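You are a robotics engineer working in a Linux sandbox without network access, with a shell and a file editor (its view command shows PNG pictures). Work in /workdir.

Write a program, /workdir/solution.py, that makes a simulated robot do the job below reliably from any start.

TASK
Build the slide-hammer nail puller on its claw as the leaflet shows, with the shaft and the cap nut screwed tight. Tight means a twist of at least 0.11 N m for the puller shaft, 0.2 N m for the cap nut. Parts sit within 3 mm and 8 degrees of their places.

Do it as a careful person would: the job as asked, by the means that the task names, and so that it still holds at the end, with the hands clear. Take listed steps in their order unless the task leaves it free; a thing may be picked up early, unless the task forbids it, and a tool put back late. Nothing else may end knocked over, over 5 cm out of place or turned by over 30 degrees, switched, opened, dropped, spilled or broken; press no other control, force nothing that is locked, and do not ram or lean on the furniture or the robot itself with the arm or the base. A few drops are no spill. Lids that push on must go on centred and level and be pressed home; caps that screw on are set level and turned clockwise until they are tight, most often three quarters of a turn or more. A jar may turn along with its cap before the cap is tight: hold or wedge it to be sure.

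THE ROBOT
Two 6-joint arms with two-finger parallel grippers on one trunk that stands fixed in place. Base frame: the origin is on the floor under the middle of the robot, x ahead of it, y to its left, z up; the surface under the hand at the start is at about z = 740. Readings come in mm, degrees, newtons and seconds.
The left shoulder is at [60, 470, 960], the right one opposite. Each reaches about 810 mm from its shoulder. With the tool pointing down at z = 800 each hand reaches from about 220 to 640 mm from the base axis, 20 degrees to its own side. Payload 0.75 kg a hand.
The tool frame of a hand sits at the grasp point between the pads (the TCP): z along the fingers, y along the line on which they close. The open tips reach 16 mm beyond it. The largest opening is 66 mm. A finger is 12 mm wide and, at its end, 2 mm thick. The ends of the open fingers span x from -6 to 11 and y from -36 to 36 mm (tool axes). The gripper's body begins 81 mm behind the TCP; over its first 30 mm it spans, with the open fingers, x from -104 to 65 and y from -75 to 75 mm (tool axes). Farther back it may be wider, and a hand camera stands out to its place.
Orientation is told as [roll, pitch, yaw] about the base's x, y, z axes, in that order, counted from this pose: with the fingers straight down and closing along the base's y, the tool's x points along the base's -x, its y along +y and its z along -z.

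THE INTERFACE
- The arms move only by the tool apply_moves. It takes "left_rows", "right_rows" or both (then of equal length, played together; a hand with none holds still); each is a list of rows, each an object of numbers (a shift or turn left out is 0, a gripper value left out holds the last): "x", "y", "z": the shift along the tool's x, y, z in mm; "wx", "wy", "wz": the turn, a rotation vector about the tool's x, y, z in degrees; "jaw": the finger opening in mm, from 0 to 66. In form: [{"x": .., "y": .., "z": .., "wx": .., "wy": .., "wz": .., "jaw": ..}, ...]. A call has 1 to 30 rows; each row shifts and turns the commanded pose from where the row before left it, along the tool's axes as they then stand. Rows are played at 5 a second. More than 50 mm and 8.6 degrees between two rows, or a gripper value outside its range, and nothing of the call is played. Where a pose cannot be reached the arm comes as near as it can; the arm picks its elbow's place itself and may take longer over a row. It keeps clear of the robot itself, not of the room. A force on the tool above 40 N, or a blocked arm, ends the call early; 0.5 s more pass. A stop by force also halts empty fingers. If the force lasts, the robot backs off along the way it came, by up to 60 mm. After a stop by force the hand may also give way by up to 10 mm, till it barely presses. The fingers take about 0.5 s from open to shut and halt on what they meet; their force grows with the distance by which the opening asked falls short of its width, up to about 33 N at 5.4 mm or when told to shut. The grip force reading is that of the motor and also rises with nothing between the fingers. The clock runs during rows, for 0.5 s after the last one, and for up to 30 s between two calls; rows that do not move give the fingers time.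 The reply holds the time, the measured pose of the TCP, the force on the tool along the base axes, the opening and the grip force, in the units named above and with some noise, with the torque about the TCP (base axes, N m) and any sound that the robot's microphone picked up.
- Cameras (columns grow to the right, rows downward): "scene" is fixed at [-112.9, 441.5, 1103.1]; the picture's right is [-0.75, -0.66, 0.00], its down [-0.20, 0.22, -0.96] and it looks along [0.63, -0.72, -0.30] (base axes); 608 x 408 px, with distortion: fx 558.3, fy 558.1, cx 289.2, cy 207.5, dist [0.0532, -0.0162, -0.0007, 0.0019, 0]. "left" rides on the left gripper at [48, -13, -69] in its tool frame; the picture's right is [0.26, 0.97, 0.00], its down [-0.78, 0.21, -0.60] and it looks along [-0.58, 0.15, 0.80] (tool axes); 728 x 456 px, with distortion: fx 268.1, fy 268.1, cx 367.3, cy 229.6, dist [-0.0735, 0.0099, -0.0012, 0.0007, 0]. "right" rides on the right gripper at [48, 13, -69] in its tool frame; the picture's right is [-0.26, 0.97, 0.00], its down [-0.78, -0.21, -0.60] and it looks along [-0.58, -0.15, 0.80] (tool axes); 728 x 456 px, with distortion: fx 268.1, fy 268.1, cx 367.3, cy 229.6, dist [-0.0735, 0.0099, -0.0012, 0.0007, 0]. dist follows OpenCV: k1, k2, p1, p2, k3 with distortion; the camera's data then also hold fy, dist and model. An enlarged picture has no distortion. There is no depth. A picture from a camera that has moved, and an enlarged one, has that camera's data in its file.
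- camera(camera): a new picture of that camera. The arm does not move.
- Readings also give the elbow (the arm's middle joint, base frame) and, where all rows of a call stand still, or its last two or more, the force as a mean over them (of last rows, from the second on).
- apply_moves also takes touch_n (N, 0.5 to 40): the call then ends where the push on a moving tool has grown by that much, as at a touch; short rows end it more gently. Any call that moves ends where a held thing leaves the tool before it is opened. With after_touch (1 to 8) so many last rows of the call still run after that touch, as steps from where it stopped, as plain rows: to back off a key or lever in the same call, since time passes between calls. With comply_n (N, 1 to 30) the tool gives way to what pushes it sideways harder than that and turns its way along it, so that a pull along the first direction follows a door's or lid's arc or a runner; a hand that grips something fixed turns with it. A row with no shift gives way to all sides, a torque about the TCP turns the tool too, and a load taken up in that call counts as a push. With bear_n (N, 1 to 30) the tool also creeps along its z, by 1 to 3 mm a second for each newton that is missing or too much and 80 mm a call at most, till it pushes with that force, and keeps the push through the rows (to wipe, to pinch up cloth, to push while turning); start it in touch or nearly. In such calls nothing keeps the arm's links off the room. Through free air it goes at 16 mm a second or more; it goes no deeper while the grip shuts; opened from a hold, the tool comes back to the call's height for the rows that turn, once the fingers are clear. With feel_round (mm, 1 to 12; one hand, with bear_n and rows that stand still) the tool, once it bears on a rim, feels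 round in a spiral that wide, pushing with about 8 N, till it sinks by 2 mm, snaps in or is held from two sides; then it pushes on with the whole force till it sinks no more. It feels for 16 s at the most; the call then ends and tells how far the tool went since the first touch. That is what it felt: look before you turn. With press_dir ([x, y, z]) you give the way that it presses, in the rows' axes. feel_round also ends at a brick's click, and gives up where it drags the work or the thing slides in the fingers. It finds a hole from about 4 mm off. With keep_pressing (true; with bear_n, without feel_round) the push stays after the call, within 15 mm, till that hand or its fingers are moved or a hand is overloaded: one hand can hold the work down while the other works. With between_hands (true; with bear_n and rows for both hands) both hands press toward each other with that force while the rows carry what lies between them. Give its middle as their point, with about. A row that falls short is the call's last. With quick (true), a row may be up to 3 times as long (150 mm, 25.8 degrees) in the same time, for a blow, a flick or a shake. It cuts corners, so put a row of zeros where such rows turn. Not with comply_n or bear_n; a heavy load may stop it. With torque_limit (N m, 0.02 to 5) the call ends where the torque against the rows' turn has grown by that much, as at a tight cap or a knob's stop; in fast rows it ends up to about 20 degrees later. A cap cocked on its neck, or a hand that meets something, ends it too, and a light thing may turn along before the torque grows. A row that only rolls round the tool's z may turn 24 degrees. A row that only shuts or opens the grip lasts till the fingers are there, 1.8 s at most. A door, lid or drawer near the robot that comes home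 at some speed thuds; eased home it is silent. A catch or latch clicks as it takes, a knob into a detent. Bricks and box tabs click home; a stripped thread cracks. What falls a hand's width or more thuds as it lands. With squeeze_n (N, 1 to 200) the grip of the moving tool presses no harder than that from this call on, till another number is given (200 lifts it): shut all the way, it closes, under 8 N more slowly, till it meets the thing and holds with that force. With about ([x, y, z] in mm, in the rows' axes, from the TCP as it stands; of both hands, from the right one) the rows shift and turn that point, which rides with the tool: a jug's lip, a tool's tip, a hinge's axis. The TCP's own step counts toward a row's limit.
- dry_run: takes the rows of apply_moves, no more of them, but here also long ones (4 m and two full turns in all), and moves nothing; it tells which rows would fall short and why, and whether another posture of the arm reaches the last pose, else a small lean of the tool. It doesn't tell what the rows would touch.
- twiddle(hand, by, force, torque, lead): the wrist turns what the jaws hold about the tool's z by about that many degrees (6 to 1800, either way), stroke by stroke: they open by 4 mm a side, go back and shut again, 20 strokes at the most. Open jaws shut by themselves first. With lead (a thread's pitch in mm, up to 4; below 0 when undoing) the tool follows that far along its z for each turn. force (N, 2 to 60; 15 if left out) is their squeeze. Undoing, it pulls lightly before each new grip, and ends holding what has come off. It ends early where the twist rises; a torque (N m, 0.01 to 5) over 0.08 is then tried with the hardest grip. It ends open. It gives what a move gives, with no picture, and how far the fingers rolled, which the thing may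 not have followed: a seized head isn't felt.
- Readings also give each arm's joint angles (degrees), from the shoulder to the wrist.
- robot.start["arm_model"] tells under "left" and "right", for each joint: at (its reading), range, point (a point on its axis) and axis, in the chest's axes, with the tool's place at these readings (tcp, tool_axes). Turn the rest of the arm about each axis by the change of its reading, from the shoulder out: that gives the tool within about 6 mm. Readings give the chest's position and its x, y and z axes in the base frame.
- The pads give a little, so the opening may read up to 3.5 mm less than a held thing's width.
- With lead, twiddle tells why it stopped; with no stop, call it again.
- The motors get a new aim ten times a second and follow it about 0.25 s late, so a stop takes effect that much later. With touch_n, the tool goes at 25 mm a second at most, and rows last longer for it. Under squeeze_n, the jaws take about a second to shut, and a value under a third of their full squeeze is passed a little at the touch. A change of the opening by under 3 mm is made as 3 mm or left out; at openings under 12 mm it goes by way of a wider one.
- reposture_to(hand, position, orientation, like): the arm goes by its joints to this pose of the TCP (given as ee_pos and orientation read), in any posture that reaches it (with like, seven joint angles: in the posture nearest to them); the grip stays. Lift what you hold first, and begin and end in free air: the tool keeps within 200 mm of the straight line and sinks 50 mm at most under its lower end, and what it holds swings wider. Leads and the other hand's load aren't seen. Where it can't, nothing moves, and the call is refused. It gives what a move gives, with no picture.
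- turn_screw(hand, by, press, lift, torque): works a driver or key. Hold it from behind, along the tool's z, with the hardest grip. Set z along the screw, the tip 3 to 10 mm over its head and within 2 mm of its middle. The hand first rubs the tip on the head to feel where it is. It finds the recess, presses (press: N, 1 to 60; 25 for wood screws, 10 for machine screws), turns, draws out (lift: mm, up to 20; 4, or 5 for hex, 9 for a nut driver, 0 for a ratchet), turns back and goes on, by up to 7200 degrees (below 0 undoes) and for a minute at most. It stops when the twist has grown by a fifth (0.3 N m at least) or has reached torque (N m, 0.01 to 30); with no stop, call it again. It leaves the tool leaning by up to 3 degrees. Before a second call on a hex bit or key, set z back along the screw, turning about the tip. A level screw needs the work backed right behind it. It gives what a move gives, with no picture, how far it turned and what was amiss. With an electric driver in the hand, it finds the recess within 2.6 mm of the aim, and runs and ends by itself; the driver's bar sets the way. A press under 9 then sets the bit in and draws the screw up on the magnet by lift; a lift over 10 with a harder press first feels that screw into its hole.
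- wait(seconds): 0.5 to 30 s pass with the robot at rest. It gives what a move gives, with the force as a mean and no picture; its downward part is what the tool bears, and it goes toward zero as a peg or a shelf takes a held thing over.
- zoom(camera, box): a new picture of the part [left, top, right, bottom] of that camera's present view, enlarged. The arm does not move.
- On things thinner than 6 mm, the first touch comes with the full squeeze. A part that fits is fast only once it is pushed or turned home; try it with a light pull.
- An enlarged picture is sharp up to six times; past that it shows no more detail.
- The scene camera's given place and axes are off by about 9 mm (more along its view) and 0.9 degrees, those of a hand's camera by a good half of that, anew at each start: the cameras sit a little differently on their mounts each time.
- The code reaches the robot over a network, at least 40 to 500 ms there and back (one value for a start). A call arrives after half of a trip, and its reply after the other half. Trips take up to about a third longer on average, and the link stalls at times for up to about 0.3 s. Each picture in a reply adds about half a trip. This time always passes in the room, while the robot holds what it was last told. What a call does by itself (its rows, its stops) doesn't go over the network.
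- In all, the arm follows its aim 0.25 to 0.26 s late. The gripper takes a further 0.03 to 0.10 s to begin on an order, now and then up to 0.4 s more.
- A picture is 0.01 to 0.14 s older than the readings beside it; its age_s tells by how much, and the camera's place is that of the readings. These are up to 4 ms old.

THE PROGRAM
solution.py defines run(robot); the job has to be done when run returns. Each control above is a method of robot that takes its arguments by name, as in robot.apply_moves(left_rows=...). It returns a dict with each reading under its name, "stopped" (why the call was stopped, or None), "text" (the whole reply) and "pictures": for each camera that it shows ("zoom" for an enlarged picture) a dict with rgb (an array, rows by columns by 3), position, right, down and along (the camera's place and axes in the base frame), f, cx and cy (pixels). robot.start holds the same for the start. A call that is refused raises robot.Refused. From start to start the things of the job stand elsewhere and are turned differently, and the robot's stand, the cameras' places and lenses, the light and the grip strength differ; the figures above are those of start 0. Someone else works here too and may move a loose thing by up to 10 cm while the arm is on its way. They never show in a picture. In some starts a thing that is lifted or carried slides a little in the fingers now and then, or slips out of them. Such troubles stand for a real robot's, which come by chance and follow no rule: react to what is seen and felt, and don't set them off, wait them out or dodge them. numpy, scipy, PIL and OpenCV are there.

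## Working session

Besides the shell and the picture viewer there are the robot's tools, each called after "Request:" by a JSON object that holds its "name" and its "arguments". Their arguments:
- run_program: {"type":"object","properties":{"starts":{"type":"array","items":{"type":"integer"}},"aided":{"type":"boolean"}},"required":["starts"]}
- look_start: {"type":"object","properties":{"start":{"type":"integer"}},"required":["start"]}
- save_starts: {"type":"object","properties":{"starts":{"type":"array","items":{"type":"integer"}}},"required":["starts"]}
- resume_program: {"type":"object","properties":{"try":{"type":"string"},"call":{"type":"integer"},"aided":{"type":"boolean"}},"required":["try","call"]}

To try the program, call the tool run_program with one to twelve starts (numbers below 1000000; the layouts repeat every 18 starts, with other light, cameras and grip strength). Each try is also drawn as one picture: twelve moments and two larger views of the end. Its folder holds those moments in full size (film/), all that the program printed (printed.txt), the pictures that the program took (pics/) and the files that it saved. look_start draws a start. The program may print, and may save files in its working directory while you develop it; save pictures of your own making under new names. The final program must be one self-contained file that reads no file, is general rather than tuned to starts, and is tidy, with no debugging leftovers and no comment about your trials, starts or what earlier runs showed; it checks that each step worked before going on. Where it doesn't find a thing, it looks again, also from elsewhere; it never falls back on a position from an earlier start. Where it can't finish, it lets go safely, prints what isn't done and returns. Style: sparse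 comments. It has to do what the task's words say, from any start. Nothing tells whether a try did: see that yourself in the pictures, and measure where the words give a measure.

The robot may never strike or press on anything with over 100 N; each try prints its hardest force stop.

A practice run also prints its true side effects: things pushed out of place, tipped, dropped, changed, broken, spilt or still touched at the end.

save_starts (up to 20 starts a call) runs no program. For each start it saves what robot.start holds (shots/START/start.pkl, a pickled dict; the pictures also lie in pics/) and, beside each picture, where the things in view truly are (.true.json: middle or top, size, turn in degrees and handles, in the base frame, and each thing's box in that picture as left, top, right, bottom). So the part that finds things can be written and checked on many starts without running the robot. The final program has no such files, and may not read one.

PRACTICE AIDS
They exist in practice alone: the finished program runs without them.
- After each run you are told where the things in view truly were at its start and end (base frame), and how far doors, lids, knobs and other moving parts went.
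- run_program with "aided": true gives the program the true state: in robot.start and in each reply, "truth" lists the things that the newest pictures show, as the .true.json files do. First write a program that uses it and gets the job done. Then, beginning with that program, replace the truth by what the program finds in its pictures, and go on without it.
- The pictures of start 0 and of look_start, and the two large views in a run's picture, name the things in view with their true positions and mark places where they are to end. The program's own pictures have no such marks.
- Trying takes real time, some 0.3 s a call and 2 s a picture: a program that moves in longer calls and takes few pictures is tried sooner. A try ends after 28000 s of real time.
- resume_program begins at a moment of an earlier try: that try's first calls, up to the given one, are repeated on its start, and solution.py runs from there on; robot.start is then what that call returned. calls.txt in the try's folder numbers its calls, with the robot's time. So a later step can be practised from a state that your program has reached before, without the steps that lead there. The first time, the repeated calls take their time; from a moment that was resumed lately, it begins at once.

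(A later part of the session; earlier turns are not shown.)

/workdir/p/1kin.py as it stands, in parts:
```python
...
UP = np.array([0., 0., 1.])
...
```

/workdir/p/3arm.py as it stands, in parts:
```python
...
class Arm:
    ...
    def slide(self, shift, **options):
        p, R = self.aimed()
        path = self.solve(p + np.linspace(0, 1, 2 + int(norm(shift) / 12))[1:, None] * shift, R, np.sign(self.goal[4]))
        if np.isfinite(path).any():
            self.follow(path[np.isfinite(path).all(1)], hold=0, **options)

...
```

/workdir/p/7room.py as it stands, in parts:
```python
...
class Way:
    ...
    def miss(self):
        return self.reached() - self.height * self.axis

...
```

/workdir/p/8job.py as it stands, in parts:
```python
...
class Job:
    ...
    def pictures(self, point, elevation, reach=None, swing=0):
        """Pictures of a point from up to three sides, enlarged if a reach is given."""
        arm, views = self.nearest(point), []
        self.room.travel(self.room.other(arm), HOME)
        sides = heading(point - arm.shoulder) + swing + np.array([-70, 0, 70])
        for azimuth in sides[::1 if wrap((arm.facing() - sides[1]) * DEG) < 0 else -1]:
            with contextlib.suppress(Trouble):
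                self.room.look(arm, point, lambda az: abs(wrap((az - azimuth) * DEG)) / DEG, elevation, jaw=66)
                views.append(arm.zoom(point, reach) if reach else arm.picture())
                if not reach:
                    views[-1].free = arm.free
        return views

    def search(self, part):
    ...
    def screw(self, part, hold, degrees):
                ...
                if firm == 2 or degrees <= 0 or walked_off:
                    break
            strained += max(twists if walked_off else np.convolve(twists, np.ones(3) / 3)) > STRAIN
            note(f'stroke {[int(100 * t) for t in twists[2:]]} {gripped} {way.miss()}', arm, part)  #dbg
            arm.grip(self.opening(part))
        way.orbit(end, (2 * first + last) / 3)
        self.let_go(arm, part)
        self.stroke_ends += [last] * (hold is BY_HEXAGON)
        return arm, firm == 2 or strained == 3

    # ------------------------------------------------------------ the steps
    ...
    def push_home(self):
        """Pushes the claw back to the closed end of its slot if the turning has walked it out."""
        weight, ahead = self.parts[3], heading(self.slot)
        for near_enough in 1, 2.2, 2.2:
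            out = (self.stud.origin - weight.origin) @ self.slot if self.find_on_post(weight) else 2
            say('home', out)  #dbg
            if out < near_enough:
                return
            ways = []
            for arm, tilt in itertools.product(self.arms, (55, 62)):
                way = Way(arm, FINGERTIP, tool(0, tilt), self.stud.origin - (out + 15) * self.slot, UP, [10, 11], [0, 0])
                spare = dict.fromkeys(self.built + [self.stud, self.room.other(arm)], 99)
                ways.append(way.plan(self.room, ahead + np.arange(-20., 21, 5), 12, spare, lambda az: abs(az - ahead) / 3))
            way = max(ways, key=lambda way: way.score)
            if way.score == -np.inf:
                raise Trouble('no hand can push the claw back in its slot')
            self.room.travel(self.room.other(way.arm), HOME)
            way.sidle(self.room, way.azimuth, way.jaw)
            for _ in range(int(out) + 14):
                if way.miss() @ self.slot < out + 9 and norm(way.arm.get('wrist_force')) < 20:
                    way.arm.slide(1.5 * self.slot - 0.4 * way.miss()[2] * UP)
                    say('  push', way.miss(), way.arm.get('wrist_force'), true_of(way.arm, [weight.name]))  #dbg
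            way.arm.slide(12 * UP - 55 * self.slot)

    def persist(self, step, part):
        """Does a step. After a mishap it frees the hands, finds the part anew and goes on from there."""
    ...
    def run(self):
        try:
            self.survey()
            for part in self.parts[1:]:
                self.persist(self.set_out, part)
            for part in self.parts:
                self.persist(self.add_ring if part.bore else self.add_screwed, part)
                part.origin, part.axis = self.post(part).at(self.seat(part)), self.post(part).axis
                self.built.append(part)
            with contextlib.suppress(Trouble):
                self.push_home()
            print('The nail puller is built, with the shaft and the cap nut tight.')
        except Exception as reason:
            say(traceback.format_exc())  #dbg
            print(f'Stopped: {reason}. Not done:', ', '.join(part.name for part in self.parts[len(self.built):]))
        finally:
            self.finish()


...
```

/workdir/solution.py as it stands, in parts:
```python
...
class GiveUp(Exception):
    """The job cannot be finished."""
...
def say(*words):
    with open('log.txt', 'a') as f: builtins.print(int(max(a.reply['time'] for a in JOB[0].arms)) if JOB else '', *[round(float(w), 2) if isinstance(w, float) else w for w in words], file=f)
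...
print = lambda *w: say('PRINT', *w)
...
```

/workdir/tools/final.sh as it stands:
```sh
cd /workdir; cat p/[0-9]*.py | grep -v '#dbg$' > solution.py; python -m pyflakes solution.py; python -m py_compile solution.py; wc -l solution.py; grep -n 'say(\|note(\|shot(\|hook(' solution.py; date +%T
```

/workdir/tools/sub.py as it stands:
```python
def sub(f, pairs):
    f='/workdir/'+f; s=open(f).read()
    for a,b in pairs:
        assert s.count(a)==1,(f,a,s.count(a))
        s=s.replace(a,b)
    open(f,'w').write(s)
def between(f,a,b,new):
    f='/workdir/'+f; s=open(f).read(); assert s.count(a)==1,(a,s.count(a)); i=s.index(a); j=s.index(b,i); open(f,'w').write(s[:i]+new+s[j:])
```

```bash
cd /workdir; python - <<'E'
exec(open('tools/sub.py').read())
sub('p/8job.py',[("way.arm.slide(1.5 * self.slot - 0.4 * way.miss()[2] * UP)","way.arm.slide((1.5 + 0.4 * way.miss() @ self.slot) * self.slot - 0.4 * way.miss())"),
("(out + 15) * self.slot","(out + 17) * self.slot"),("out + 9 and","out + 11 and"),("range(int(out) + 14)","range(int(out) + 15)")])
E
sh tools/b.sh /tmp/x.py; cat p/1kin.py p/2view.py p/4cal.py
```

```text
16:22:14
"""Builds the slide-hammer nail puller on its claw. Lengths are in mm, in the base frame."""
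import contextlib
import itertools
from collections import namedtuple

import cv2
import numpy as np
from scipy import ndimage, sparse
from scipy.optimize import least_squares, linear_sum_assignment
from scipy.sparse.csgraph import connected_components, dijkstra
from scipy.spatial.transform import Rotation

DEG = np.pi / 180
UP = np.array([0., 0., 1.])
TABLE, TRUNK_FRONT, TRUNK_TOP = 740., 170., 835.
UPPER_ARM, FOREARM, HAND, CRANK = np.hypot(300, 60), 300., 199.7, np.arctan2(60, 300)
HOME = np.array([0, -26, 112, 0, 95, 0]) * DEG
REACH = np.array([550, 550, 400, 160, 250, 100])  # about how far each joint swings the hand, per radian
FLIP = 12 * DEG  # the wrist's bend on either side of a flip
FINGER = np.array([(16, -1.3, 8.7, 2), (2, -6, 13, 9), (-12, -11, 21, 17), (-28, -18, 30, 26), (-45, -25, 38, 36),
                   (-60, -25, 38, 36)])  # along the tool's z: the least and greatest x, and the thickness
norm = np.linalg.norm


class Trouble(Exception):
    """A step did not work out."""


class GiveUp(Exception):
    """The job cannot be finished."""


# ---------------------------------------------------------------- geometry

def rot(axis, angle):
    angle = np.asarray(angle, float)
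    i, j = (axis + 1) % 3, (axis + 2) % 3
    R = np.zeros(angle.shape + (3, 3))
    R[..., axis, axis] = 1
    R[..., i, i] = R[..., j, j] = np.cos(angle)
    R[..., j, i] = np.sin(angle)
    R[..., i, j] = -np.sin(angle)
    return R


def turn(vector):
    return Rotation.from_rotvec(vector).as_matrix()


def rotvec(R):
    return Rotation.from_matrix(R).as_rotvec()


def inv(R):
    return np.swapaxes(R, -1, -2)


def unit(v):
    return v / np.maximum(norm(v, axis=-1, keepdims=True), 1e-12)


def wrap(angle):
    return (angle + np.pi) % (2 * np.pi) - np.pi


def heading(v):
    return np.arctan2(v[1], v[0]) / DEG


def tool(azimuth, tilt, roll=0):
    """Tool axes with the fingers leaning from straight down by tilt toward azimuth."""
    return rot(2, azimuth * DEG) @ rot(1, (180 - tilt) * DEG) @ rot(2, roll * DEG)


def frame(axis):
    x = unit(np.cross([0., 1, 0] if abs(axis[2]) > 0.7 else UP, axis))
    return np.array([x, np.cross(axis, x), axis]).T


def chain(q):
    """TCP, tool axes, wrist and elbow, counted from the shoulder."""
    q = np.moveaxis(q, -1, 0)
    swing = rot(2, q[0])
    elbow = (swing @ rot(1, q[1] + CRANK))[..., 2] * UPPER_ARM
    fore = swing @ rot(1, q[1] + q[2])
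    wrist = elbow + fore[..., 2] * FOREARM
    R = fore @ rot(2, q[3]) @ rot(1, q[4]) @ rot(2, q[5])
    return wrist + R[..., 2] * HAND, R, wrist, elbow


def unchain(p, R, bend):
    """Joint angles with the wrist bent to the given side; NaN where out of reach."""
    w = p - R[..., 2] * HAND
    d = norm(w, axis=-1)
    d = np.where((d > 150) & (d < UPPER_ARM + FOREARM - 4), d, np.nan)
    q0 = np.arctan2(w[..., 1], w[..., 0])
    chord = np.arctan2(np.hypot(w[..., 0], w[..., 1]), w[..., 2])
    q1 = chord - np.arccos((UPPER_ARM ** 2 + d * d - FOREARM ** 2) / (2 * UPPER_ARM * d)) - CRANK
    pitch = chord + np.arccos((FOREARM ** 2 + d * d - UPPER_ARM ** 2) / (2 * FOREARM * d))
    M = inv(rot(2, q0) @ rot(1, pitch)) @ R
    q3 = np.arctan2(bend * M[..., 1, 2], bend * M[..., 0, 2])
    q4 = bend * np.arccos(np.clip(M[..., 2, 2], -1, 1))
    q5 = np.arctan2(bend * M[..., 2, 1], -bend * M[..., 2, 0])
    return np.stack([q0, q1, pitch - q1, q3, q4, q5], -1)


class View:
    """A picture together with the place and axes of its camera."""

    def __init__(self, picture):
        self.rgb = picture['rgb']
        self.size = np.array(self.rgb.shape[1::-1])
        self.focal = np.array([picture['f'], picture.get('fy', picture['f'])])
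        self.centre = np.array([picture['cx'], picture['cy']])
        self.dist = np.array(picture.get('dist', [0.] * 5), float)
        self.p = np.array(picture['position'], float)
        self.R = turn(rotvec(np.array([picture[k] for k in ('right', 'down', 'along')]).T))
        self.free = np.ones(self.rgb.shape[:2], np.uint8)
        self.fields, self.tint = {}, None

    def project(self, X):
        Y = (np.asarray(X, float) - self.p) @ self.R
        n = Y[..., :2] / np.maximum(Y[..., 2:], 1e-3)
        if self.dist.any():
            x, y, k = n[..., 0], n[..., 1], self.dist
            r = np.minimum(x * x + y * y, 6)
            g = 1 + r * (k[0] + r * (k[1] + r * k[4]))
            n = np.stack([x * g + 2 * k[2] * x * y + k[3] * (r + 2 * x * x),
                          y * g + 2 * k[3] * x * y + k[2] * (r + 2 * y * y)], -1)
        return np.clip(n * self.focal + self.centre, -1e4, 1e4)

    def undistort(self, uv):
        K = np.array([[self.focal[0], 0, self.centre[0]], [0, self.focal[1], self.centre[1]], [0, 0, 1]])
        uv = np.array(uv, float).reshape(-1, 1, 2)
        return cv2.undistortPointsIter(uv, K, self.dist, None, None, (3, 30, 1e-9))[:, 0]

    def sample(self, uv, image):
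        flat = uv.reshape(-1, 2).astype(np.float32)
        rows = np.resize(flat, (len(flat) // 1024 + 1, 1024, 2))
        out = cv2.remap(image, rows, None, cv2.INTER_LINEAR)
        return out.reshape((-1,) + image.shape[2:])[:len(flat)].reshape(uv.shape[:-1] + image.shape[2:])

    def shows(self, uv):
        return np.all((uv > 2) & (uv < self.size - 3), -1) & (self.sample(uv, self.free) > 0)

    def edges(self, blur):
        """Squared colour contrast per pixel, as a vector at twice the angle of the edge's normal."""
        blur = 0.8 * 1.4 ** round(np.log(max(blur, 0.8) / 0.8) / np.log(1.4))
        if blur not in self.fields:
            tone = cv2.GaussianBlur(16 * np.sqrt(self.rgb.astype(np.float32) + 4), (0, 0), blur)
            gy, gx = (g * np.float32(2.5 * blur) for g in np.gradient(tone, axis=(0, 1)))
            self.fields[blur] = np.dstack([np.sum(gx * gx - gy * gy, 2), np.sum(2 * gx * gy, 2)])
        return self.fields[blur]


# ---------------------------------------------------------------- calibration

def mask_fingers(views):
    """Marks what the open fingers leave free: they are dark in most of a hand's pictures."""
    grey = np.median([cv2.cvtColor(v.rgb, cv2.COLOR_RGB2GRAY) for v in views], 0)
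    dark = ndimage.binary_opening(grey < 0.55 * np.median(grey[:len(grey) // 4]), iterations=2)
    return (~ndimage.binary_dilation(ndimage.binary_closing(np.pad(dark, 9, 'edge'), iterations=8)[9:-9, 9:-9],
                                     iterations=6)).astype(np.uint8)


def feature_tracks(views):
    """Picture number, point number and undistorted place of features seen three times or more."""
    sift = cv2.SIFT_create(1800, contrastThreshold=0.01, enable_precise_upscale=True)
    places, looks = [], []
    for v in views:
        keys, look = sift.detectAndCompute(cv2.cvtColor(v.rgb, cv2.COLOR_RGB2GRAY), v.free)
        places.append(v.undistort([k.pt for k in keys]))
        looks.append(np.sqrt(look / look.sum(1, keepdims=True)))
    first = np.cumsum([0] + [len(p) for p in places])
    links = []
    for i, j in itertools.combinations(range(len(views)), 2):
        like = looks[i] @ looks[j].T
        a, b = np.arange(len(like)), like.argmax(1)
        best, mutual = like[a, b], like.argmax(0)[b] == a
        like[a, b] = 0
        good = mutual & (1 - best < 0.6 * (1 - like.max(1)))
        a, b = a[good], b[good]
        if len(a) < 20:
            continue
        E, kept = cv2.findEssentialMat(places[i][a], places[j][b], np.eye(3), cv2.RANSAC, 0.999, 0.003)
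        if E is None or E.shape != (3, 3) or kept.sum() < 18:
            continue
        if min(norm(rotvec(R @ views[i].R.T @ views[j].R)) for R in cv2.decomposeEssentialMat(E)[:2]) < 14 * DEG:
            links.append(np.c_[a + first[i], b + first[j]][kept[:, 0] > 0])
    if not links:
        raise Trouble('the pictures of the bench do not match')
    links = np.concatenate(links).T
    point = connected_components(sparse.coo_matrix((np.ones(links.shape[1]), links), (first[-1],) * 2), False)[1]
    view = np.repeat(np.arange(len(views)), np.diff(first))
    count = np.bincount(point)
    distinct = np.bincount(np.unique(np.c_[point, view], axis=0)[:, 0])
    good = ((count >= 3) & (count == distinct))[point]
    return view[good], np.unique(point[good], return_inverse=True)[1], np.concatenate(places)[good]


def blocks(values, columns, width):
    """A sparse matrix with one small block in each block row."""
    n, rows, cols = values.shape
    return sparse.bsr_matrix((values, columns, np.arange(n + 1)), (n * rows, width * cols)).tocsr()


def calibrate(arms, views):
    """Bundle adjustment of both arms' joint zeros, shoulder poses and camera mounts. Returns the features' places."""
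    view, point, seen = feature_tracks(views)
    n, m = len(views), point.max() + 1
    spread = np.r_[np.tile(np.repeat([1, 2.5, 1.5, .3, 5, .7], 3), 2), np.tile(np.repeat([.25, .04], 3), n)]
    x = np.r_[arms[0].errors, arms[1].errors, np.zeros(6 * n)]

    def cameras(x):
        errors = dict(zip(arms, x[:36].reshape(2, 18)))
        P, R = map(np.array, zip(*(v.arm.camera(v.q, errors[v.arm]) for v in views)))
        slip = x[36:].reshape(n, 6)
        return P + slip[:, :3], turn(slip[:, 3:] * DEG) @ R

    def per_point(values):
        total = np.zeros((m,) + values.shape[1:])
        np.add.at(total, point, values)
        return total

    P, R = cameras(x)
    moved = (cameras(x + 0.01 * step) for step in np.eye(len(x))[:36])
    basis = np.c_[np.array([np.c_[p - P, rotvec(r @ inv(R)) / DEG].ravel() / 0.01 for p, r in moved]).T, np.eye(6 * n)]
    rays = unit(np.einsum('nij,nj->ni', R[view], np.c_[seen, np.ones(len(seen))]))
    across = np.eye(3) - rays[:, :, None] * rays[:, None]
    X = np.linalg.solve(per_point(across) + 1e-6 * np.eye(3), per_point(across @ P[view, :, None]))[..., 0]
    sound = (np.linalg.eigvalsh(per_point(across))[:, 0] > 0.03)[point]
    for step in range(28):
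        arm = X[point] - P[view]
        Y = np.einsum('nji,nj->ni', R[view], arm)
        sound &= (per_point(1. * (Y[:, 2] < 60)) == 0)[point]
        Y[:, 2] = np.maximum(Y[:, 2], 60)
        miss = (Y[:, :2] / Y[:, 2:] - seen) * views[0].focal
        weight = sound / np.hypot(1, norm(miss, axis=1) / max(0.5, 20 * 0.75 ** step)) / 0.4
        J = np.concatenate([np.broadcast_to(np.eye(2), (len(Y), 2, 2)), -Y[:, :2, None] / Y[:, 2:, None]], 2)
        J = J @ inv(R[view]) * (weight * views[0].focal[0] / Y[:, 2])[:, None, None]
        A, B = blocks(np.concatenate([-J, np.cross(J, arm[:, None]) * DEG], 2), view, n), blocks(J, point, m)
        V = blocks(np.linalg.inv(per_point(inv(J) @ J) + 1e-4 * np.eye(3)), np.arange(m), m)
        W, e = A.T @ B, (miss * weight[:, None]).ravel()
        S, g = (A.T @ A - W @ V @ W.T).toarray(), A.T @ e - W @ (V @ (B.T @ e))
        dx = -np.linalg.solve(basis.T @ S @ basis + np.diag(spread ** -2), basis.T @ g + x / spread ** 2)
        X -= (V @ (B.T @ e + W.T @ (basis @ dx))).reshape(m, 3)
        x += dx
        P, R = cameras(x)
    arms[0].errors, arms[1].errors = x[:18], x[18:36]
    for v, p, r in zip(views, P, R):
        v.p, v.R = p, r
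    support = np.bincount(view, sound & (norm(miss, axis=1) < 1), n)
    say('calibration', support.astype(int), np.median(norm(miss, axis=1)).round(2), 'slip', x[36:].reshape(n, 6).std(0), '\n', x[:18], '\n', x[18:36])  #dbg
    if any(sum(s > 25 for s, v in zip(support, views) if v.arm is a) < 7 for a in arms):
        raise Trouble('the arms could not be calibrated')
    return X[per_point(1. * (sound & (norm(miss, axis=1) < 1))) >= 3]


def level_bench(arms, views, feet):
    """Shifts and tilts the calibrated frame so that the feet of the standing parts lie on the bench."""
    middle = feet.mean(0)

    def misfit(u):
        return np.r_[(feet[:, 2] - TABLE + u[0] + np.cross(np.r_[u[1:], 0] * DEG, feet - middle)[:, 2]) / 0.5, u[1:] / 0.5]
    u = least_squares(misfit, np.zeros(3), loss='soft_l1').x
    tilt = turn(np.r_[u[1:], 0] * DEG)
    say('level', u, misfit(u) * .5)  #dbg

    def moved(X):
        return (X - middle) @ tilt.T + middle + u[0] * UP
    for arm in arms:
        arm.errors[6:9] = moved(arm.shoulder + arm.errors[6:9]) - arm.shoulder
        arm.errors[9:12] = rotvec(tilt @ turn(arm.errors[9:12] * DEG)) / DEG
    for v in views:
        v.p, v.R = moved(v.p), tilt @ v.R
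```

Request:
{"name": "resume_program", "arguments": {"try": "034_start115", "call": 935, "aided": true}}

```text
start 115: the program ran to its end; ended at 1871 s after 42 calls; force stops 0; side effects: none; picture: runs/039_start115/film.png
truly, at the start (base frame, mm): anvil ring middle [591.0, -147.0, 744.0], turned -132.0 degrees; rubber buffer middle [399.0, 92.0, 745.0], turned -106.0 degrees; sliding weight middle [538.0, -254.0, 769.0], turned 14.0 degrees; stop collar middle [528.0, 67.0, 746.0], turned 148.0 degrees; brass ferrule middle [461.0, 16.0, 744.0], turned -32.0 degrees; leather grip middle [578.0, -70.0, 749.0], turned -46.0 degrees; white spacer middle [349.0, -183.0, 744.0], turned -6.0 degrees; leather grip middle [582.0, 13.0, 749.0], turned 0.0 degrees; brass ferrule middle [388.0, 5.0, 744.0], turned -179.0 degrees; puller shaft middle [286.0, -111.0, 760.0], turned 180.0 degrees; cap nut middle [470.0, -230.0, 750.0], turned -62.0 degrees; tote end middle [410.0, -427.0, 827.0], turned -90.0 degrees; tote end middle [410.0, -469.0, 827.0], turned -90.0 degrees; cross divider middle [410.0, -511.0, 770.0], turned -90.0 degrees; wax middle [315.0, 225.0, 749.0], turned -78.0 degrees; cross divider middle [410.0, -553.0, 770.0], turned -90.0 degrees
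truly, at the end (base frame, mm): anvil ring middle [451.0, -100.0, 796.0], turned -108.0 degrees; rubber buffer middle [451.0, -101.0, 806.0], turned -122.0 degrees; sliding weight middle [450.0, -101.0, 840.0], turned 49.0 degrees; stop collar middle [451.0, -100.0, 921.0], turned 123.0 degrees; brass ferrule middle [451.0, -100.0, 931.0], turned 8.0 degrees; leather grip middle [451.0, -100.0, 945.0], turned -86.0 degrees; white spacer middle [451.0, -100.0, 959.0], turned -126.0 degrees; leather grip middle [451.0, -101.0, 972.0], turned 15.0 degrees; brass ferrule middle [450.0, -100.0, 986.0], turned -163.0 degrees; puller shaft middle [450.0, -100.0, 886.0], turned 26.0 degrees; cap nut middle [450.0, -101.0, 1001.0], turned 109.0 degrees; tote end middle [410.0, -469.0, 827.0], turned -90.0 degrees; tote end middle [410.0, -427.0, 827.0], turned -90.0 degrees; cross divider middle [410.0, -511.0, 770.0], turned -90.0 degrees; blue card box inner wall middle [272.0, 430.0, 741.0], turned to 0.0 degrees (shut 90.0, open 0.0); blue card box wall top middle [299.0, 430.0, 741.0], turned to -0.0 degrees (shut 90.0, open 0.0)
truly, parts that move: blue card box inner wall turns from 90 (shut) to 0 (open) degrees: 0 at the start, 0 to 0 on the way, 0 at the end; blue card box wall top turns from 90 (shut) to 0 (open) degrees: -0 at the start, -0 to -0 on the way, -0 at the end; blue card box front wall turns from 90 (shut) to 0 (open) degrees: -0 at the start, -0 to -0 on the way, -0 at the end; blue card box left front ear turns from 90 (shut) to 0 (open) degrees: -0 at the start, -0 to -0 on the way, -0 at the end
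```

```bash
cd /workdir; grep -v ' way ' runs/039_start115/log.txt | cut -c1-120; cat p/5fit.py; sed -n 75,243p p/6bench.py
```

```text
1803 seated 0 sliding weight share 0.5 moved [ 0.3  6.3 -0.6] lean [-0. -0.  0.]
1803 sighted sliding weight 0.5 0.06 -0.58
1803 home 6.48
1816   push [ 3.1  2.9 -3.5] [ 1.  -1.3 -3. ] [('sliding w', [450.0, -93.0, 840.0], 48.0, 0, [811.0, 869.0])]
1817   push [ 3.7  1.6 -1.2] [ 3.  -1.5 -2.6] [('sliding w', [450.0, -93.0, 840.0], 48.0, 0, [811.0, 869.0])]
1818   push [ 2.4 -0.8  2.5] [ 6.1 -6.1 -4.3] [('sliding w', [450.0, -93.0, 840.0], 48.0, 0, [811.0, 869.0])]
1820   push [ 2.5 -0.3  1.4] [ 1.9 -2.   0.7] [('sliding w', [450.0, -93.0, 840.0], 48.0, 0, [811.0, 869.0])]
1821   push [ 0.4 -1.8  1. ] [-2.9  3.2  3.1] [('sliding w', [450.0, -93.0, 840.0], 48.0, 0, [811.0, 869.0])]
1822   push [-0.4 -2.9 -2.8] [-5.1  4.7  2.8] [('sliding w', [450.0, -93.0, 840.0], 48.0, 0, [811.0, 869.0])]
1823   push [-0.8 -4.  -1.7] [-4.6  4.7  2.6] [('sliding w', [450.0, -93.0, 840.0], 48.0, 0, [811.0, 869.0])]
1824   push [-0.3 -5.3 -1.4] [-6.6  8.2  2.5] [('sliding w', [450.0, -93.0, 840.0], 48.0, 0, [811.0, 869.0])]
1825   push [-0.2 -5.4 -1.4] [-7.3  8.6  3. ] [('sliding w', [450.0, -93.0, 840.0], 48.0, 0, [811.0, 869.0])]
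1827   push [ 1.2 -6.6 -0.6] [-5.5  6.7  2.9] [('sliding w', [450.0, -93.0, 840.0], 48.0, 0, [811.0, 869.0])]
1828   push [ 1.5 -7.2 -0.5] [-5.8  8.3  3. ] [('sliding w', [450.0, -94.0, 840.0], 48.0, 0, [811.0, 869.0])]
1829   push [ 1.7 -9.7 -0.5] [-7.7 10.5  4.1] [('sliding w', [450.0, -96.0, 840.0], 49.0, 0, [811.0, 869.0])]
1830   push [ 1.7 -9.9 -0.6] [-5.   7.9  3.8] [('sliding w', [450.0, -97.0, 840.0], 49.0, 0, [811.0, 869.0])]
1831   push [  1.5 -10.7  -0.7] [-5.2  7.6  3.4] [('sliding w', [450.0, -97.0, 840.0], 49.0, 0, [811.0, 869.0])]
1832   push [  1.4 -11.5  -0.7] [-3.6  7.3  3.7] [('sliding w', [450.0, -98.0, 840.0], 49.0, 0, [811.0, 869.0])]
1834   push [  1.3 -12.9  -0.6] [-5.9  8.6  3.1] [('sliding w', [450.0, -100.0, 840.0], 50.0, 0, [811.0, 869.0])]
1835   push [  1.2 -13.6  -0.6] [-5.3  9.3  2.3] [('sliding w', [450.0, -100.0, 840.0], 50.0, 0, [811.0, 869.0])]
1836   push [  1.4 -14.5  -0.5] [-7.  11.8  4.5] [('sliding w', [450.0, -101.0, 840.0], 50.0, 0, [811.0, 869.0])]
1837   push [  1.6 -14.7  -0.6] [-8.8 14.3  3.7] [('sliding w', [450.0, -102.0, 840.0], 49.0, 1, [811.0, 869.0])]
1838   push [  1.6 -14.8  -0.6] [-8.1 15.   5.3] [('sliding w', [450.0, -102.0, 840.0], 49.0, 1, [811.0, 869.0])]
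1840   push [  1.8 -14.8  -0.8] [-10.6  17.    7.2] [('sliding w', [450.0, -102.0, 840.0], 49.0, 1, [811.0, 869.0])]
1864 seated 1 sliding weight share 0.64 moved [-0.5 -1.2 -0.2] lean [0. 0. 0.]
1864 sighted sliding weight 0.64 0.06 -0.21
1864 home -0.98
1870 FINAL [('anvi', 451, -100, 796, 0), ('rubb', 451, -101, 806, 0), ('slid', 450, -101, 840, 0), ('pull', 450, -100, 8
1870 END


# ---------------------------------------------------------------- fitting turned shapes to edges

def outline(profile, eye):
    """Points, tangents and weights of the edges that an eye sees; all in the shape's own axes."""
    profile = np.array(profile, float)
    step = np.diff(profile, axis=0)
    normal = unit(np.c_[step[:, 1], -step[:, 0]])
    X, T, weight = [], [], []
    for k, (r, z) in enumerate(profile[1:-1]):
        count = int(np.clip(2.4 * r, 16, 40))
        angle = (np.arange(count) + 0.5) * 2 * np.pi / count + k
        out = np.c_[np.cos(angle), np.sin(angle), 0 * angle]
        rim = r * out + z * UP
        facing = sum(1 * (np.sum((n[0] * out + n[1] * UP) * (eye - rim), 1) > 0) for n in normal[k:k + 2])
        hollow = normal[k] @ step[k + 1] > 0
        X.append(rim)
        T.append(np.cross(UP, out))
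        weight.append(np.array([0, 0 if hollow else 1, 0.4])[facing])
    for (r, z), (dr, dz) in zip(profile, step):
        if dz > 2 and norm(eye[:2]) > r + 10:
            t = np.linspace(0, 1, int(np.clip(dz / 1.5, 4, 24)) + 2)[1:-1, None]
            for side in (-1, 1):
                angle = np.arctan2(eye[1], eye[0]) + side * np.arccos(r / norm(eye[:2]))
                out = np.array([np.cos(angle), np.sin(angle), 0])
                X.append((r + dr * t) * out + (z + dz * t) * UP)
                T.append(0 * t + unit(dr * out + dz * UP))
                weight.append(np.full(len(t), 1.5))
    X, T, weight = map(np.concatenate, (X, T, weight))
    return X[weight > 0], T[weight > 0], weight[weight > 0]


def fit(profile, views, origin, axis=UP, shift=(4, 4, 4), lean=(0, 0), hidden=None):
    """Searches the pose in which a turned shape lies best on the pictures' edges.

    Returns its origin, its axis and the share of its outline that was found.
    """
    origin, own = np.array(origin, float), frame(axis)
    span = np.r_[shift, np.multiply(lean, DEG)] + 1e-6
    pivot = np.mean(np.array(profile)[:, 1]) * UP
    rng = np.random.default_rng(0)

    def posed(u):
        R = own @ turn(np.r_[(u * span)[3:], 0])
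        return origin + own @ ((u * span)[:3] + pivot) - R @ pivot, R

    def scores(u, trials, blur):
        p, R = posed(u)
        total, weights = np.zeros(len(trials)), 1e-9
        for v in views:
            X, T, weight = outline(profile, (v.p - p) @ R)
            uv = v.project(p + X @ R.T)
            keep = v.shows(uv) & ~(hidden(v, p + X @ R.T) if hidden else np.zeros(len(X), bool))
            if keep.any():
                X, T, weight, uv = X[keep], T[keep], weight[keep], uv[keep]
                J = [(v.project(a + X @ A.T) - uv) * 20 for a, A in map(posed, u + 0.05 * np.eye(5))]
                t = unit(v.project(p + (X + 0.05 * T) @ R.T) - uv)
                field = v.edges(blur * v.focal[0] / norm(p + R @ pivot - v.p))
                z = v.sample(uv.astype(np.float32) + np.tensordot(np.float32(trials - u), np.float32(J), 1), field)
                contrast = np.sqrt(np.maximum(z[..., 0] * (t[:, 1] ** 2 - t[:, 0] ** 2) - z[..., 1] * 2 * t.prod(1), 0))
                total += contrast / (contrast + 18) @ weight
                weights += weight.sum()
        return total / weights

    best = np.zeros(5)
    trials = rng.uniform(-1, 1, (6000 // max(1, len(views) // 2), 5))
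    coarse = max(0.4, 0.14 * np.median(shift))
    for blur in np.maximum(coarse * np.array([1, 1, .6, .4, .25, .1, .1]), 0.2):
        value = scores(best, trials, blur) - 0.006 * np.sum(trials ** 2, 1)
        elite = trials[np.argsort(-value)[:25]]
        best = elite[0]
        trials = elite[rng.integers(0, 10, 900)] + rng.normal(size=(900, 5)) * (0.5 * elite.std(0) + 0.01)
        trials = np.r_[elite, np.clip(trials, -1.2, 1.2)]
    best = elite[:12].mean(0)
    (p, R), share = posed(best), scores(best, best[None], 0.25)[0]
    for v in views:
        v.fields.clear()
    return p, R[:, 2], share
    """Brightness, redness and blueness per pixel, counted from those of the bench's wood."""
    c = np.log(cv2.GaussianBlur(view.rgb.astype(np.float32), (0, 0), 0.7) + 8)
    c = np.dstack([c.mean(2), c[..., 0] - c[..., 1], c[..., 2] - c[..., 1]])
    uv = view.project(level(TABLE, 3))
    bench = view.sample(uv[view.shows(uv)], c)
    warm = bench[(bench[:, 1] > 0) & (bench[:, 1] < 0.5) & (bench[:, 2] < -0.12)]
    if len(warm) > 20:
        c -= np.median(warm[warm[:, 0] > np.percentile(warm[:, 0], 93) - 0.7], 0)
    return c


def laid_out(view, z):
    """A picture's tints, laid out on the level z; NaN where it does not show that level."""
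    if view.tint is None:
        view.tint = tint(view)
    X = level(z)
    uv = view.project(X)
    good = view.shows(uv) & (unit(view.p - X)[..., 2] > 0.5)
    return np.where(good[..., None], view.sample(uv, view.tint), np.float32(np.nan))


def top_view(views, z):
    layers = np.array([laid_out(v, z) for v in views])
    layers.sort(0)
    count = np.isfinite(layers).sum(0, keepdims=True)
    return sum(np.take_along_axis(layers, k, 0)[0] for k in (np.maximum(count - 1, 0) // 2, count // 2)) / 2


def likeness(image, colour):
    spread = np.r_[0.45, 0.06 + 0.25 * abs(colour[1:])]
    return np.nan_to_num(np.exp(-0.5 * np.sum(((image - colour) / spread) ** 2, -1))).astype(np.float32)


def peaks(score, count, floor):
    found = np.argwhere((score == ndimage.maximum_filter(score, 11)) & (score > floor))
    return [tuple(at) for at in found[np.argsort(-score[tuple(found.T)])[:count]]]


def best_views(views, point, count=5):
    seeing = [v for v in views if v.shows(v.project(point + 14 * np.r_[np.eye(3), -np.eye(3)])).all()]
    return sorted(seeing, key=lambda v: norm(v.p - point) / v.focal[0] / max(unit(v.p - point)[2], 0.1) ** 0.5)[:count]


def find_upright(parts, views, floor=0.5, avoid=(), rise=1):
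    """Places of standing parts by colour and outline: a list of (part, origin)."""
    d = norm(np.dstack(np.mgrid[-14:15, -14:15]) * CELL, axis=2)
    images, spots = {}, []
    for part in {p.name: p for p in parts}.values():
        z = 10 * round(part.height / 10)
        if z not in images:
            images[z] = top_view(views, TABLE + z)
        face, around = (d > part.bore + 1) & (d < part.radius - 1), (d > part.radius + 3) & (d < part.radius + 11)
        score = cv2.filter2D(likeness(images[z], part.colour), -1, face / face.sum() - around / around.sum())
        for at in peaks(score, 4, 0.12):
            guess = np.r_[GRID[at], TABLE]
            seeing = best_views(views, guess + part.height * UP)
            if seeing and all(norm(guess[:2] - p[:2]) > gap for p, gap in avoid):
                origin, _, share = fit(part.profile, seeing, guess, shift=(6, 6, rise))
                if share > floor:
                    spots.append((part.name, origin, share + 0.15 * score[at]))
    say('spots', [(n[:7], o[:2].round().tolist(), round(float(s), 2)) for n, o, s in spots])  #dbg
    places = [next(i for i, other in enumerate(spots) if norm(other[1] - spot[1]) < 15) for spot in spots]
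    worth, which = np.zeros((len(parts), len(spots))), {}
    for (name, origin, value), place in zip(spots, places):
        for i, part in enumerate(parts):
            if part.name == name and value > worth[i, place]:
                worth[i, place], which[i, place] = value, origin
    return [(parts[i], which[i, j]) for i, j in zip(*linear_sum_assignment(-worth)) if worth[i, j] > 0]


def blobs(part, views, free):
    """Places on the free bench that show a patch of the part's colour."""
    like = likeness(top_view(views, TABLE + part.radius), part.colour)
    patch, around = (cv2.GaussianBlur(like, (0, 0), k * part.radius / CELL) for k in (0.45, 1.5))
    return [np.r_[GRID[at], TABLE] for at in peaks((patch - around) * free, 5, 0.07)]


def find_resting(part, views, place):
    """Tries all ways in which a part can rest near the place: upright, on its side or its head, flat or propped up."""
    sides = rot(2, np.arange(0, 180 if part.bore else 360, 30) * DEG)[..., 0]
    options = []
    for axis, propped in itertools.product([UP, *sides] + [-UP] * (not part.bore), (0, 1)):
        rise, lean = 1 + 6 * propped, 20 * propped
        middle = place + (5 * propped + (part.height / 2 if axis[2] else part.radius)) * UP
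        spans = ((9, 9, rise), (lean, lean)) if axis[2] else ((9, rise, 9), (lean, 17))
        origin, axis, share = fit(part.profile, views, middle - axis * part.height / 2, axis, *spans)
        options.append((share - 0.05 * propped, origin, axis))
    say('resting', [round(float(o[0]), 2) for o in options])  #dbg
    _, origin, axis = max(options, key=lambda option: option[0])
    span = (6, 6, 0.5) if abs(axis[2]) > 0.7 else (6, 0.5, 6)
    singly = [fit(part.profile, [view], origin, axis, span) for view in views]  # the views may disagree by some mm
    return np.mean([f[2] for f in singly]), np.median([f[0] for f in singly], 0), axis


def match_lying(part, like, middle, angle, span):
    """Shifts and turns the silhouette of a lying part to where it covers its colour best."""
    along, across = np.mgrid[-6.5:part.height + 7:1 + part.height // 100, -part.radius - 6:part.radius + 6.1]
    gap = part.distance(along, abs(across))
    flat = np.c_[along[gap < 6] - part.height / 2, across[gap < 6]]
    inside = np.clip(0.5 - gap[gap < 6], 0, 1)
    weight = inside / inside.sum() - (1 - inside) / (1 - inside).sum()
    rng = np.random.default_rng(0)
    for scale in 0.6 ** np.arange(6):
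        trials = np.r_[np.zeros((1, 3)), rng.uniform(-1, 1, (200, 3)) * span * scale]
        middles, angles = middle + trials[:, :2] @ rot(2, -angle)[:2, :2], angle + trials[:, 2] * DEG
        cells = (middles[:, None] + flat @ rot(2, -angles)[:, :2, :2] - GRID[0, 0]) / CELL
        score = ndimage.map_coordinates(like, np.moveaxis(cells, 2, 0), order=1) @ weight
        middle, angle = middles[score.argmax()], angles[score.argmax()]
    return score.max(), middle, angle


def find_lying(part, views, heights, free=1):
    """Poses of a part on its side with its axis at one of the heights, as (score, origin, axis), best first."""
    offsets = np.dstack(np.mgrid[-60:61, -60:61]) * CELL
    width = 5 if part.height > 100 else part.radius - 3
    options = []
    for z in heights:
        layers, angles, score = [laid_out(v, z) for v in views], np.arange(0, 180, 6) * DEG, []
        count = np.maximum(sum(np.isfinite(layer[..., 0]) for layer in layers), min(3, len(views)))
        like = np.float32(sum(likeness(layer, part.colour) for layer in layers) / count)
        for angle in angles:
            along, across = np.moveaxis(offsets @ rot(2, angle)[:2, :2], 2, 0)
            bars = [1. * ((abs(along) < part.height / 2) & (abs(across - c) < width)) for c in (0, 2 * width + 8, -2 * width - 8)]
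            middle, one, other = (cv2.filter2D(like, -1, bar / bar.sum()) for bar in bars)
            score.append(middle - np.maximum(one, other))
        for at in peaks(np.max(score, 0) * free, 2, 0.1):
            for back in (0, np.pi):
                span = 4 + part.height / 12, 4, min(25, 900 / part.height)
                value, middle, angle = match_lying(part, like, GRID[at], angles[np.argmax(score, 0)[at]] + back, span)
                axis = rot(2, angle)[:, 0]
                options.append((value, np.r_[middle, z] - axis * part.height / 2, axis))
    say('lying', [(round(float(s), 2), o.round().tolist(), round(heading(a))) for s, o, a in options])  #dbg
    return sorted(options, key=lambda option: -option[0])


def find_plate(views):
    """Middle, size and turn of the blue plate that holds the claw."""
    blue = ndimage.binary_fill_holes(ndimage.binary_opening(top_view(views, TABLE + 8)[..., 2] > 0.16, iterations=2))
    labels, count = ndimage.label(blue)
    boxes = [cv2.minAreaRect(GRID[labels == k + 1].astype(np.float32)) for k in range(count)]
    box = min(boxes, key=lambda b: norm(np.sort(b[1]) - [90, 110]), default=None)
    if box is None or norm(np.sort(box[1]) - [90, 110]) > 25:
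        raise Trouble('the plate of the claw is not seen')
    return box


def carve(views, features):
    """Heights, on every third grid line, of all that no picture sees the bench's wood through."""
    heights = np.full(level(0, 3).shape[:2], TABLE)
    woods = [cv2.erode(v.free * ((norm(v.tint[..., 1:], axis=2) < 0.11) & (v.tint[..., 0] > -0.65)), np.ones((2, 2)))
             for v in views]
    for z in TABLE + np.arange(4, 190, 10):
        solid = sum(v.sample(v.project(level(z, 3)), wood) for v, wood in zip(views, woods)) == 0
        heights[solid & (heights >= z - 15)] = z + 6
    near_edge = np.argmax((heights == TABLE).mean(1) > 0.4)
    heights[:near_edge + 3] = TABLE
    heights[GRID[::3, 0, 0] < TRUNK_FRONT] = TRUNK_TOP
    tall, count = ndimage.label(heights > TABLE + 185)
    owner = ndimage.map_coordinates(tall, ((features[:, :2] - GRID[0, 0]) / (3 * CELL)).T, order=0, mode='nearest')
    for k in range(1, count + 1):
        heights[tall == k] = TABLE + 290
        X = features[(owner == k) & (features[:, 2] > TABLE + 15)]
        if len(X) > 40:  # a printed board that leans is drawn in by the plane of its features
            middle = np.median(X, 0)
            plane = least_squares(lambda u: (X - middle) @ [u[0], u[1], -1] + u[2], np.zeros(3), loss='soft_l1')
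            if np.mean(abs(plane.fun) < 6) > 0.7:
                board = (GRID[::3, ::3][tall == k] - middle[:2]) @ plane.x[:2] + plane.x[2] + middle[2]
                heights[tall == k] = np.clip(board + 15, TABLE + 15, TABLE + 290)
    return heights
```

```bash
cd /workdir; python - <<'E'
exec(open('tools/sub.py').read())
sub('p/8job.py',[("""        return arm, firm == 2 or strained == 3
""","""        tight = firm == 2 or strained == 3
        if tight:
            print(f'The {part.name} is tight: the twist rose to {max(twists):.2f} N m.')
        return arm, tight
"""),
("""            with contextlib.suppress(Trouble):
                self.push_home()
            print('The nail puller is built, with the shaft and the cap nut tight.')
        except Exception as reason:
            say(traceback.format_exc())  #dbg
            print(f'Stopped: {reason}. Not done:', ', '.join(part.name for part in self.parts[len(self.built):]))
""","""            self.push_home()
            print('The nail puller is built.')
        except Exception as reason:
            say(traceback.format_exc())  #dbg
            left = [part.name for part in self.parts[len(self.built):]] or ['setting the claw back in its slot']
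            print(f'Stopped: {reason}. Not done:', ', '.join(left))
"""),
("""            way.arm.slide(12 * UP - 55 * self.slot)
""","""            way.arm.slide(12 * UP - 55 * self.slot)
        raise GiveUp('the claw does not stay at the end of its slot')
"""),
("for near_enough in 1, 2.2, 2.2:","for near_enough in 1, 2.2, 2.2, 2.2:")])
E
cat > tools/lint.py <<'E'
import ast,builtins,collections,re
src=open('/workdir/solution.py').read(); t=ast.parse(src)
loads=collections.Counter(n.id for n in ast.walk(t) if isinstance(n,ast.Name) and isinstance(n.ctx,ast.Load))
attrs=collections.Counter(n.attr for n in ast.walk(t) if isinstance(n,ast.Attribute) and isinstance(n.ctx,ast.Load))
top=set()
for n in t.body:
    if isinstance(n,(ast.FunctionDef,ast.ClassDef)): top.add(n.name)
    elif isinstance(n,ast.Assign): top|={x.id for a in n.targets for x in ast.walk(a) if isinstance(x,ast.Name)}
    elif isinstance(n,(ast.Import,ast.ImportFrom)): top|={(a.asname or a.name) for a in n.names}
print('unused top',[k for k in top if not loads[k]])
for c in [n for n in t.body if isinstance(n,ast.ClassDef)]:
    print(c.name,'unused methods',[f.name for f in c.body if isinstance(f,ast.FunctionDef) and not attrs[f.name] and f.name[0]!='_'])
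print('attrs never read',{n.attr for n in ast.walk(t) if isinstance(n,ast.Attribute) and isinstance(n.ctx,ast.Store) and not attrs[n.attr]})
fs=[n for n in t.body if isinstance(n,ast.FunctionDef)]+[f for c in t.body if isinstance(c,ast.ClassDef) for f in c.body if isinstance(f,ast.FunctionDef)]
for f in fs:
    st={n.id for n in ast.walk(f) if isinstance(n,ast.Name) and isinstance(n.ctx,ast.Store)}|{a.arg for n in ast.walk(f) if isinstance(n,ast.arguments) for a in n.args+([n.kwarg] if n.kwarg else [])}|{n.name for n in ast.walk(f) if isinstance(n,(ast.FunctionDef,ast.ExceptHandler)) and n is not f and n.name}
    ld={n.id for n in ast.walk(f) if isinstance(n,ast.Name) and isinstance(n.ctx,ast.Load)}
    u=st-ld-{'_','self'}; d=ld-st-top-set(dir(builtins))
    if u or d: print(f.name,'unused',u,'undefined',d)
print('long',[(i+1,len(l)) for i,l in enumerate(src.split('\n')) if len(l)>130])
print([l.strip() for l in src.split('\n') if '#' in l and '# ---' not in l])
E
sh tools/final.sh 2>&1 | grep -v pyflakes; python tools/lint.py
```

```text
1748 solution.py
16:25:07
unused top []
Trouble unused methods []
GiveUp unused methods []
View unused methods []
Arm unused methods []
Part unused methods []
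Room unused methods []
Way unused methods []
Job unused methods []
attrs never read set()
arm_balls unused {'p'} undefined set()
long [(953, 133), (1230, 135), (1368, 132), (1520, 136), (1607, 131), (1610, 133)]
['REACH = np.array([550, 550, 400, 160, 250, 100])  # about how far each joint swings the hand, per radian', "FLIP = 12 * DEG  # the wrist's bend on either side of a flip", "(-60, -25, 38, 36)])  # along the tool's z: the least and greatest x, and the thickness", 'self.errors = np.zeros(18)  # joint zeros; shift and turn of the shoulder; of the camera', 'self.bias += np.clip(self.sag - self.bias, -0.12 * DEG, 0.12 * DEG)  # a jerk locks a joint that is near its limit', "self.spot = self.hold = None  # while held: its origin in the tool's axes, and those axes in its own", 'shaft.thread, cap.thread = 5., 7.  # how far they go down as they are screwed on', 'singly = [fit(part.profile, [view], origin, axis, span) for view in views]  # the views may disagree by some mm', 'if len(X) > 40:  # a printed board that leans is drawn in by the plane of its features', '# How to turn a part: where and how wide the fingers hold it, the tilts and least wrist bends to choose from,', '# the stroke that is enough, the degrees between readings, and the twist or the spread of the fingers that means tight.', 'STRAIN = 0.16  # a twist that, lasting through part of three strokes, tells that the fingers slip on a tight part', 'self.slot = lengthways * np.sign((self.stud.origin - guess) @ lengthways)  # toward its closed end', 'if part is self.shaft:  # the push may have slid it up in the fingers', 'if hold is BY_HEXAGON and np.ptp(run) < 55:  # a short stroke that failed is next tried on another phase of the flats']
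```

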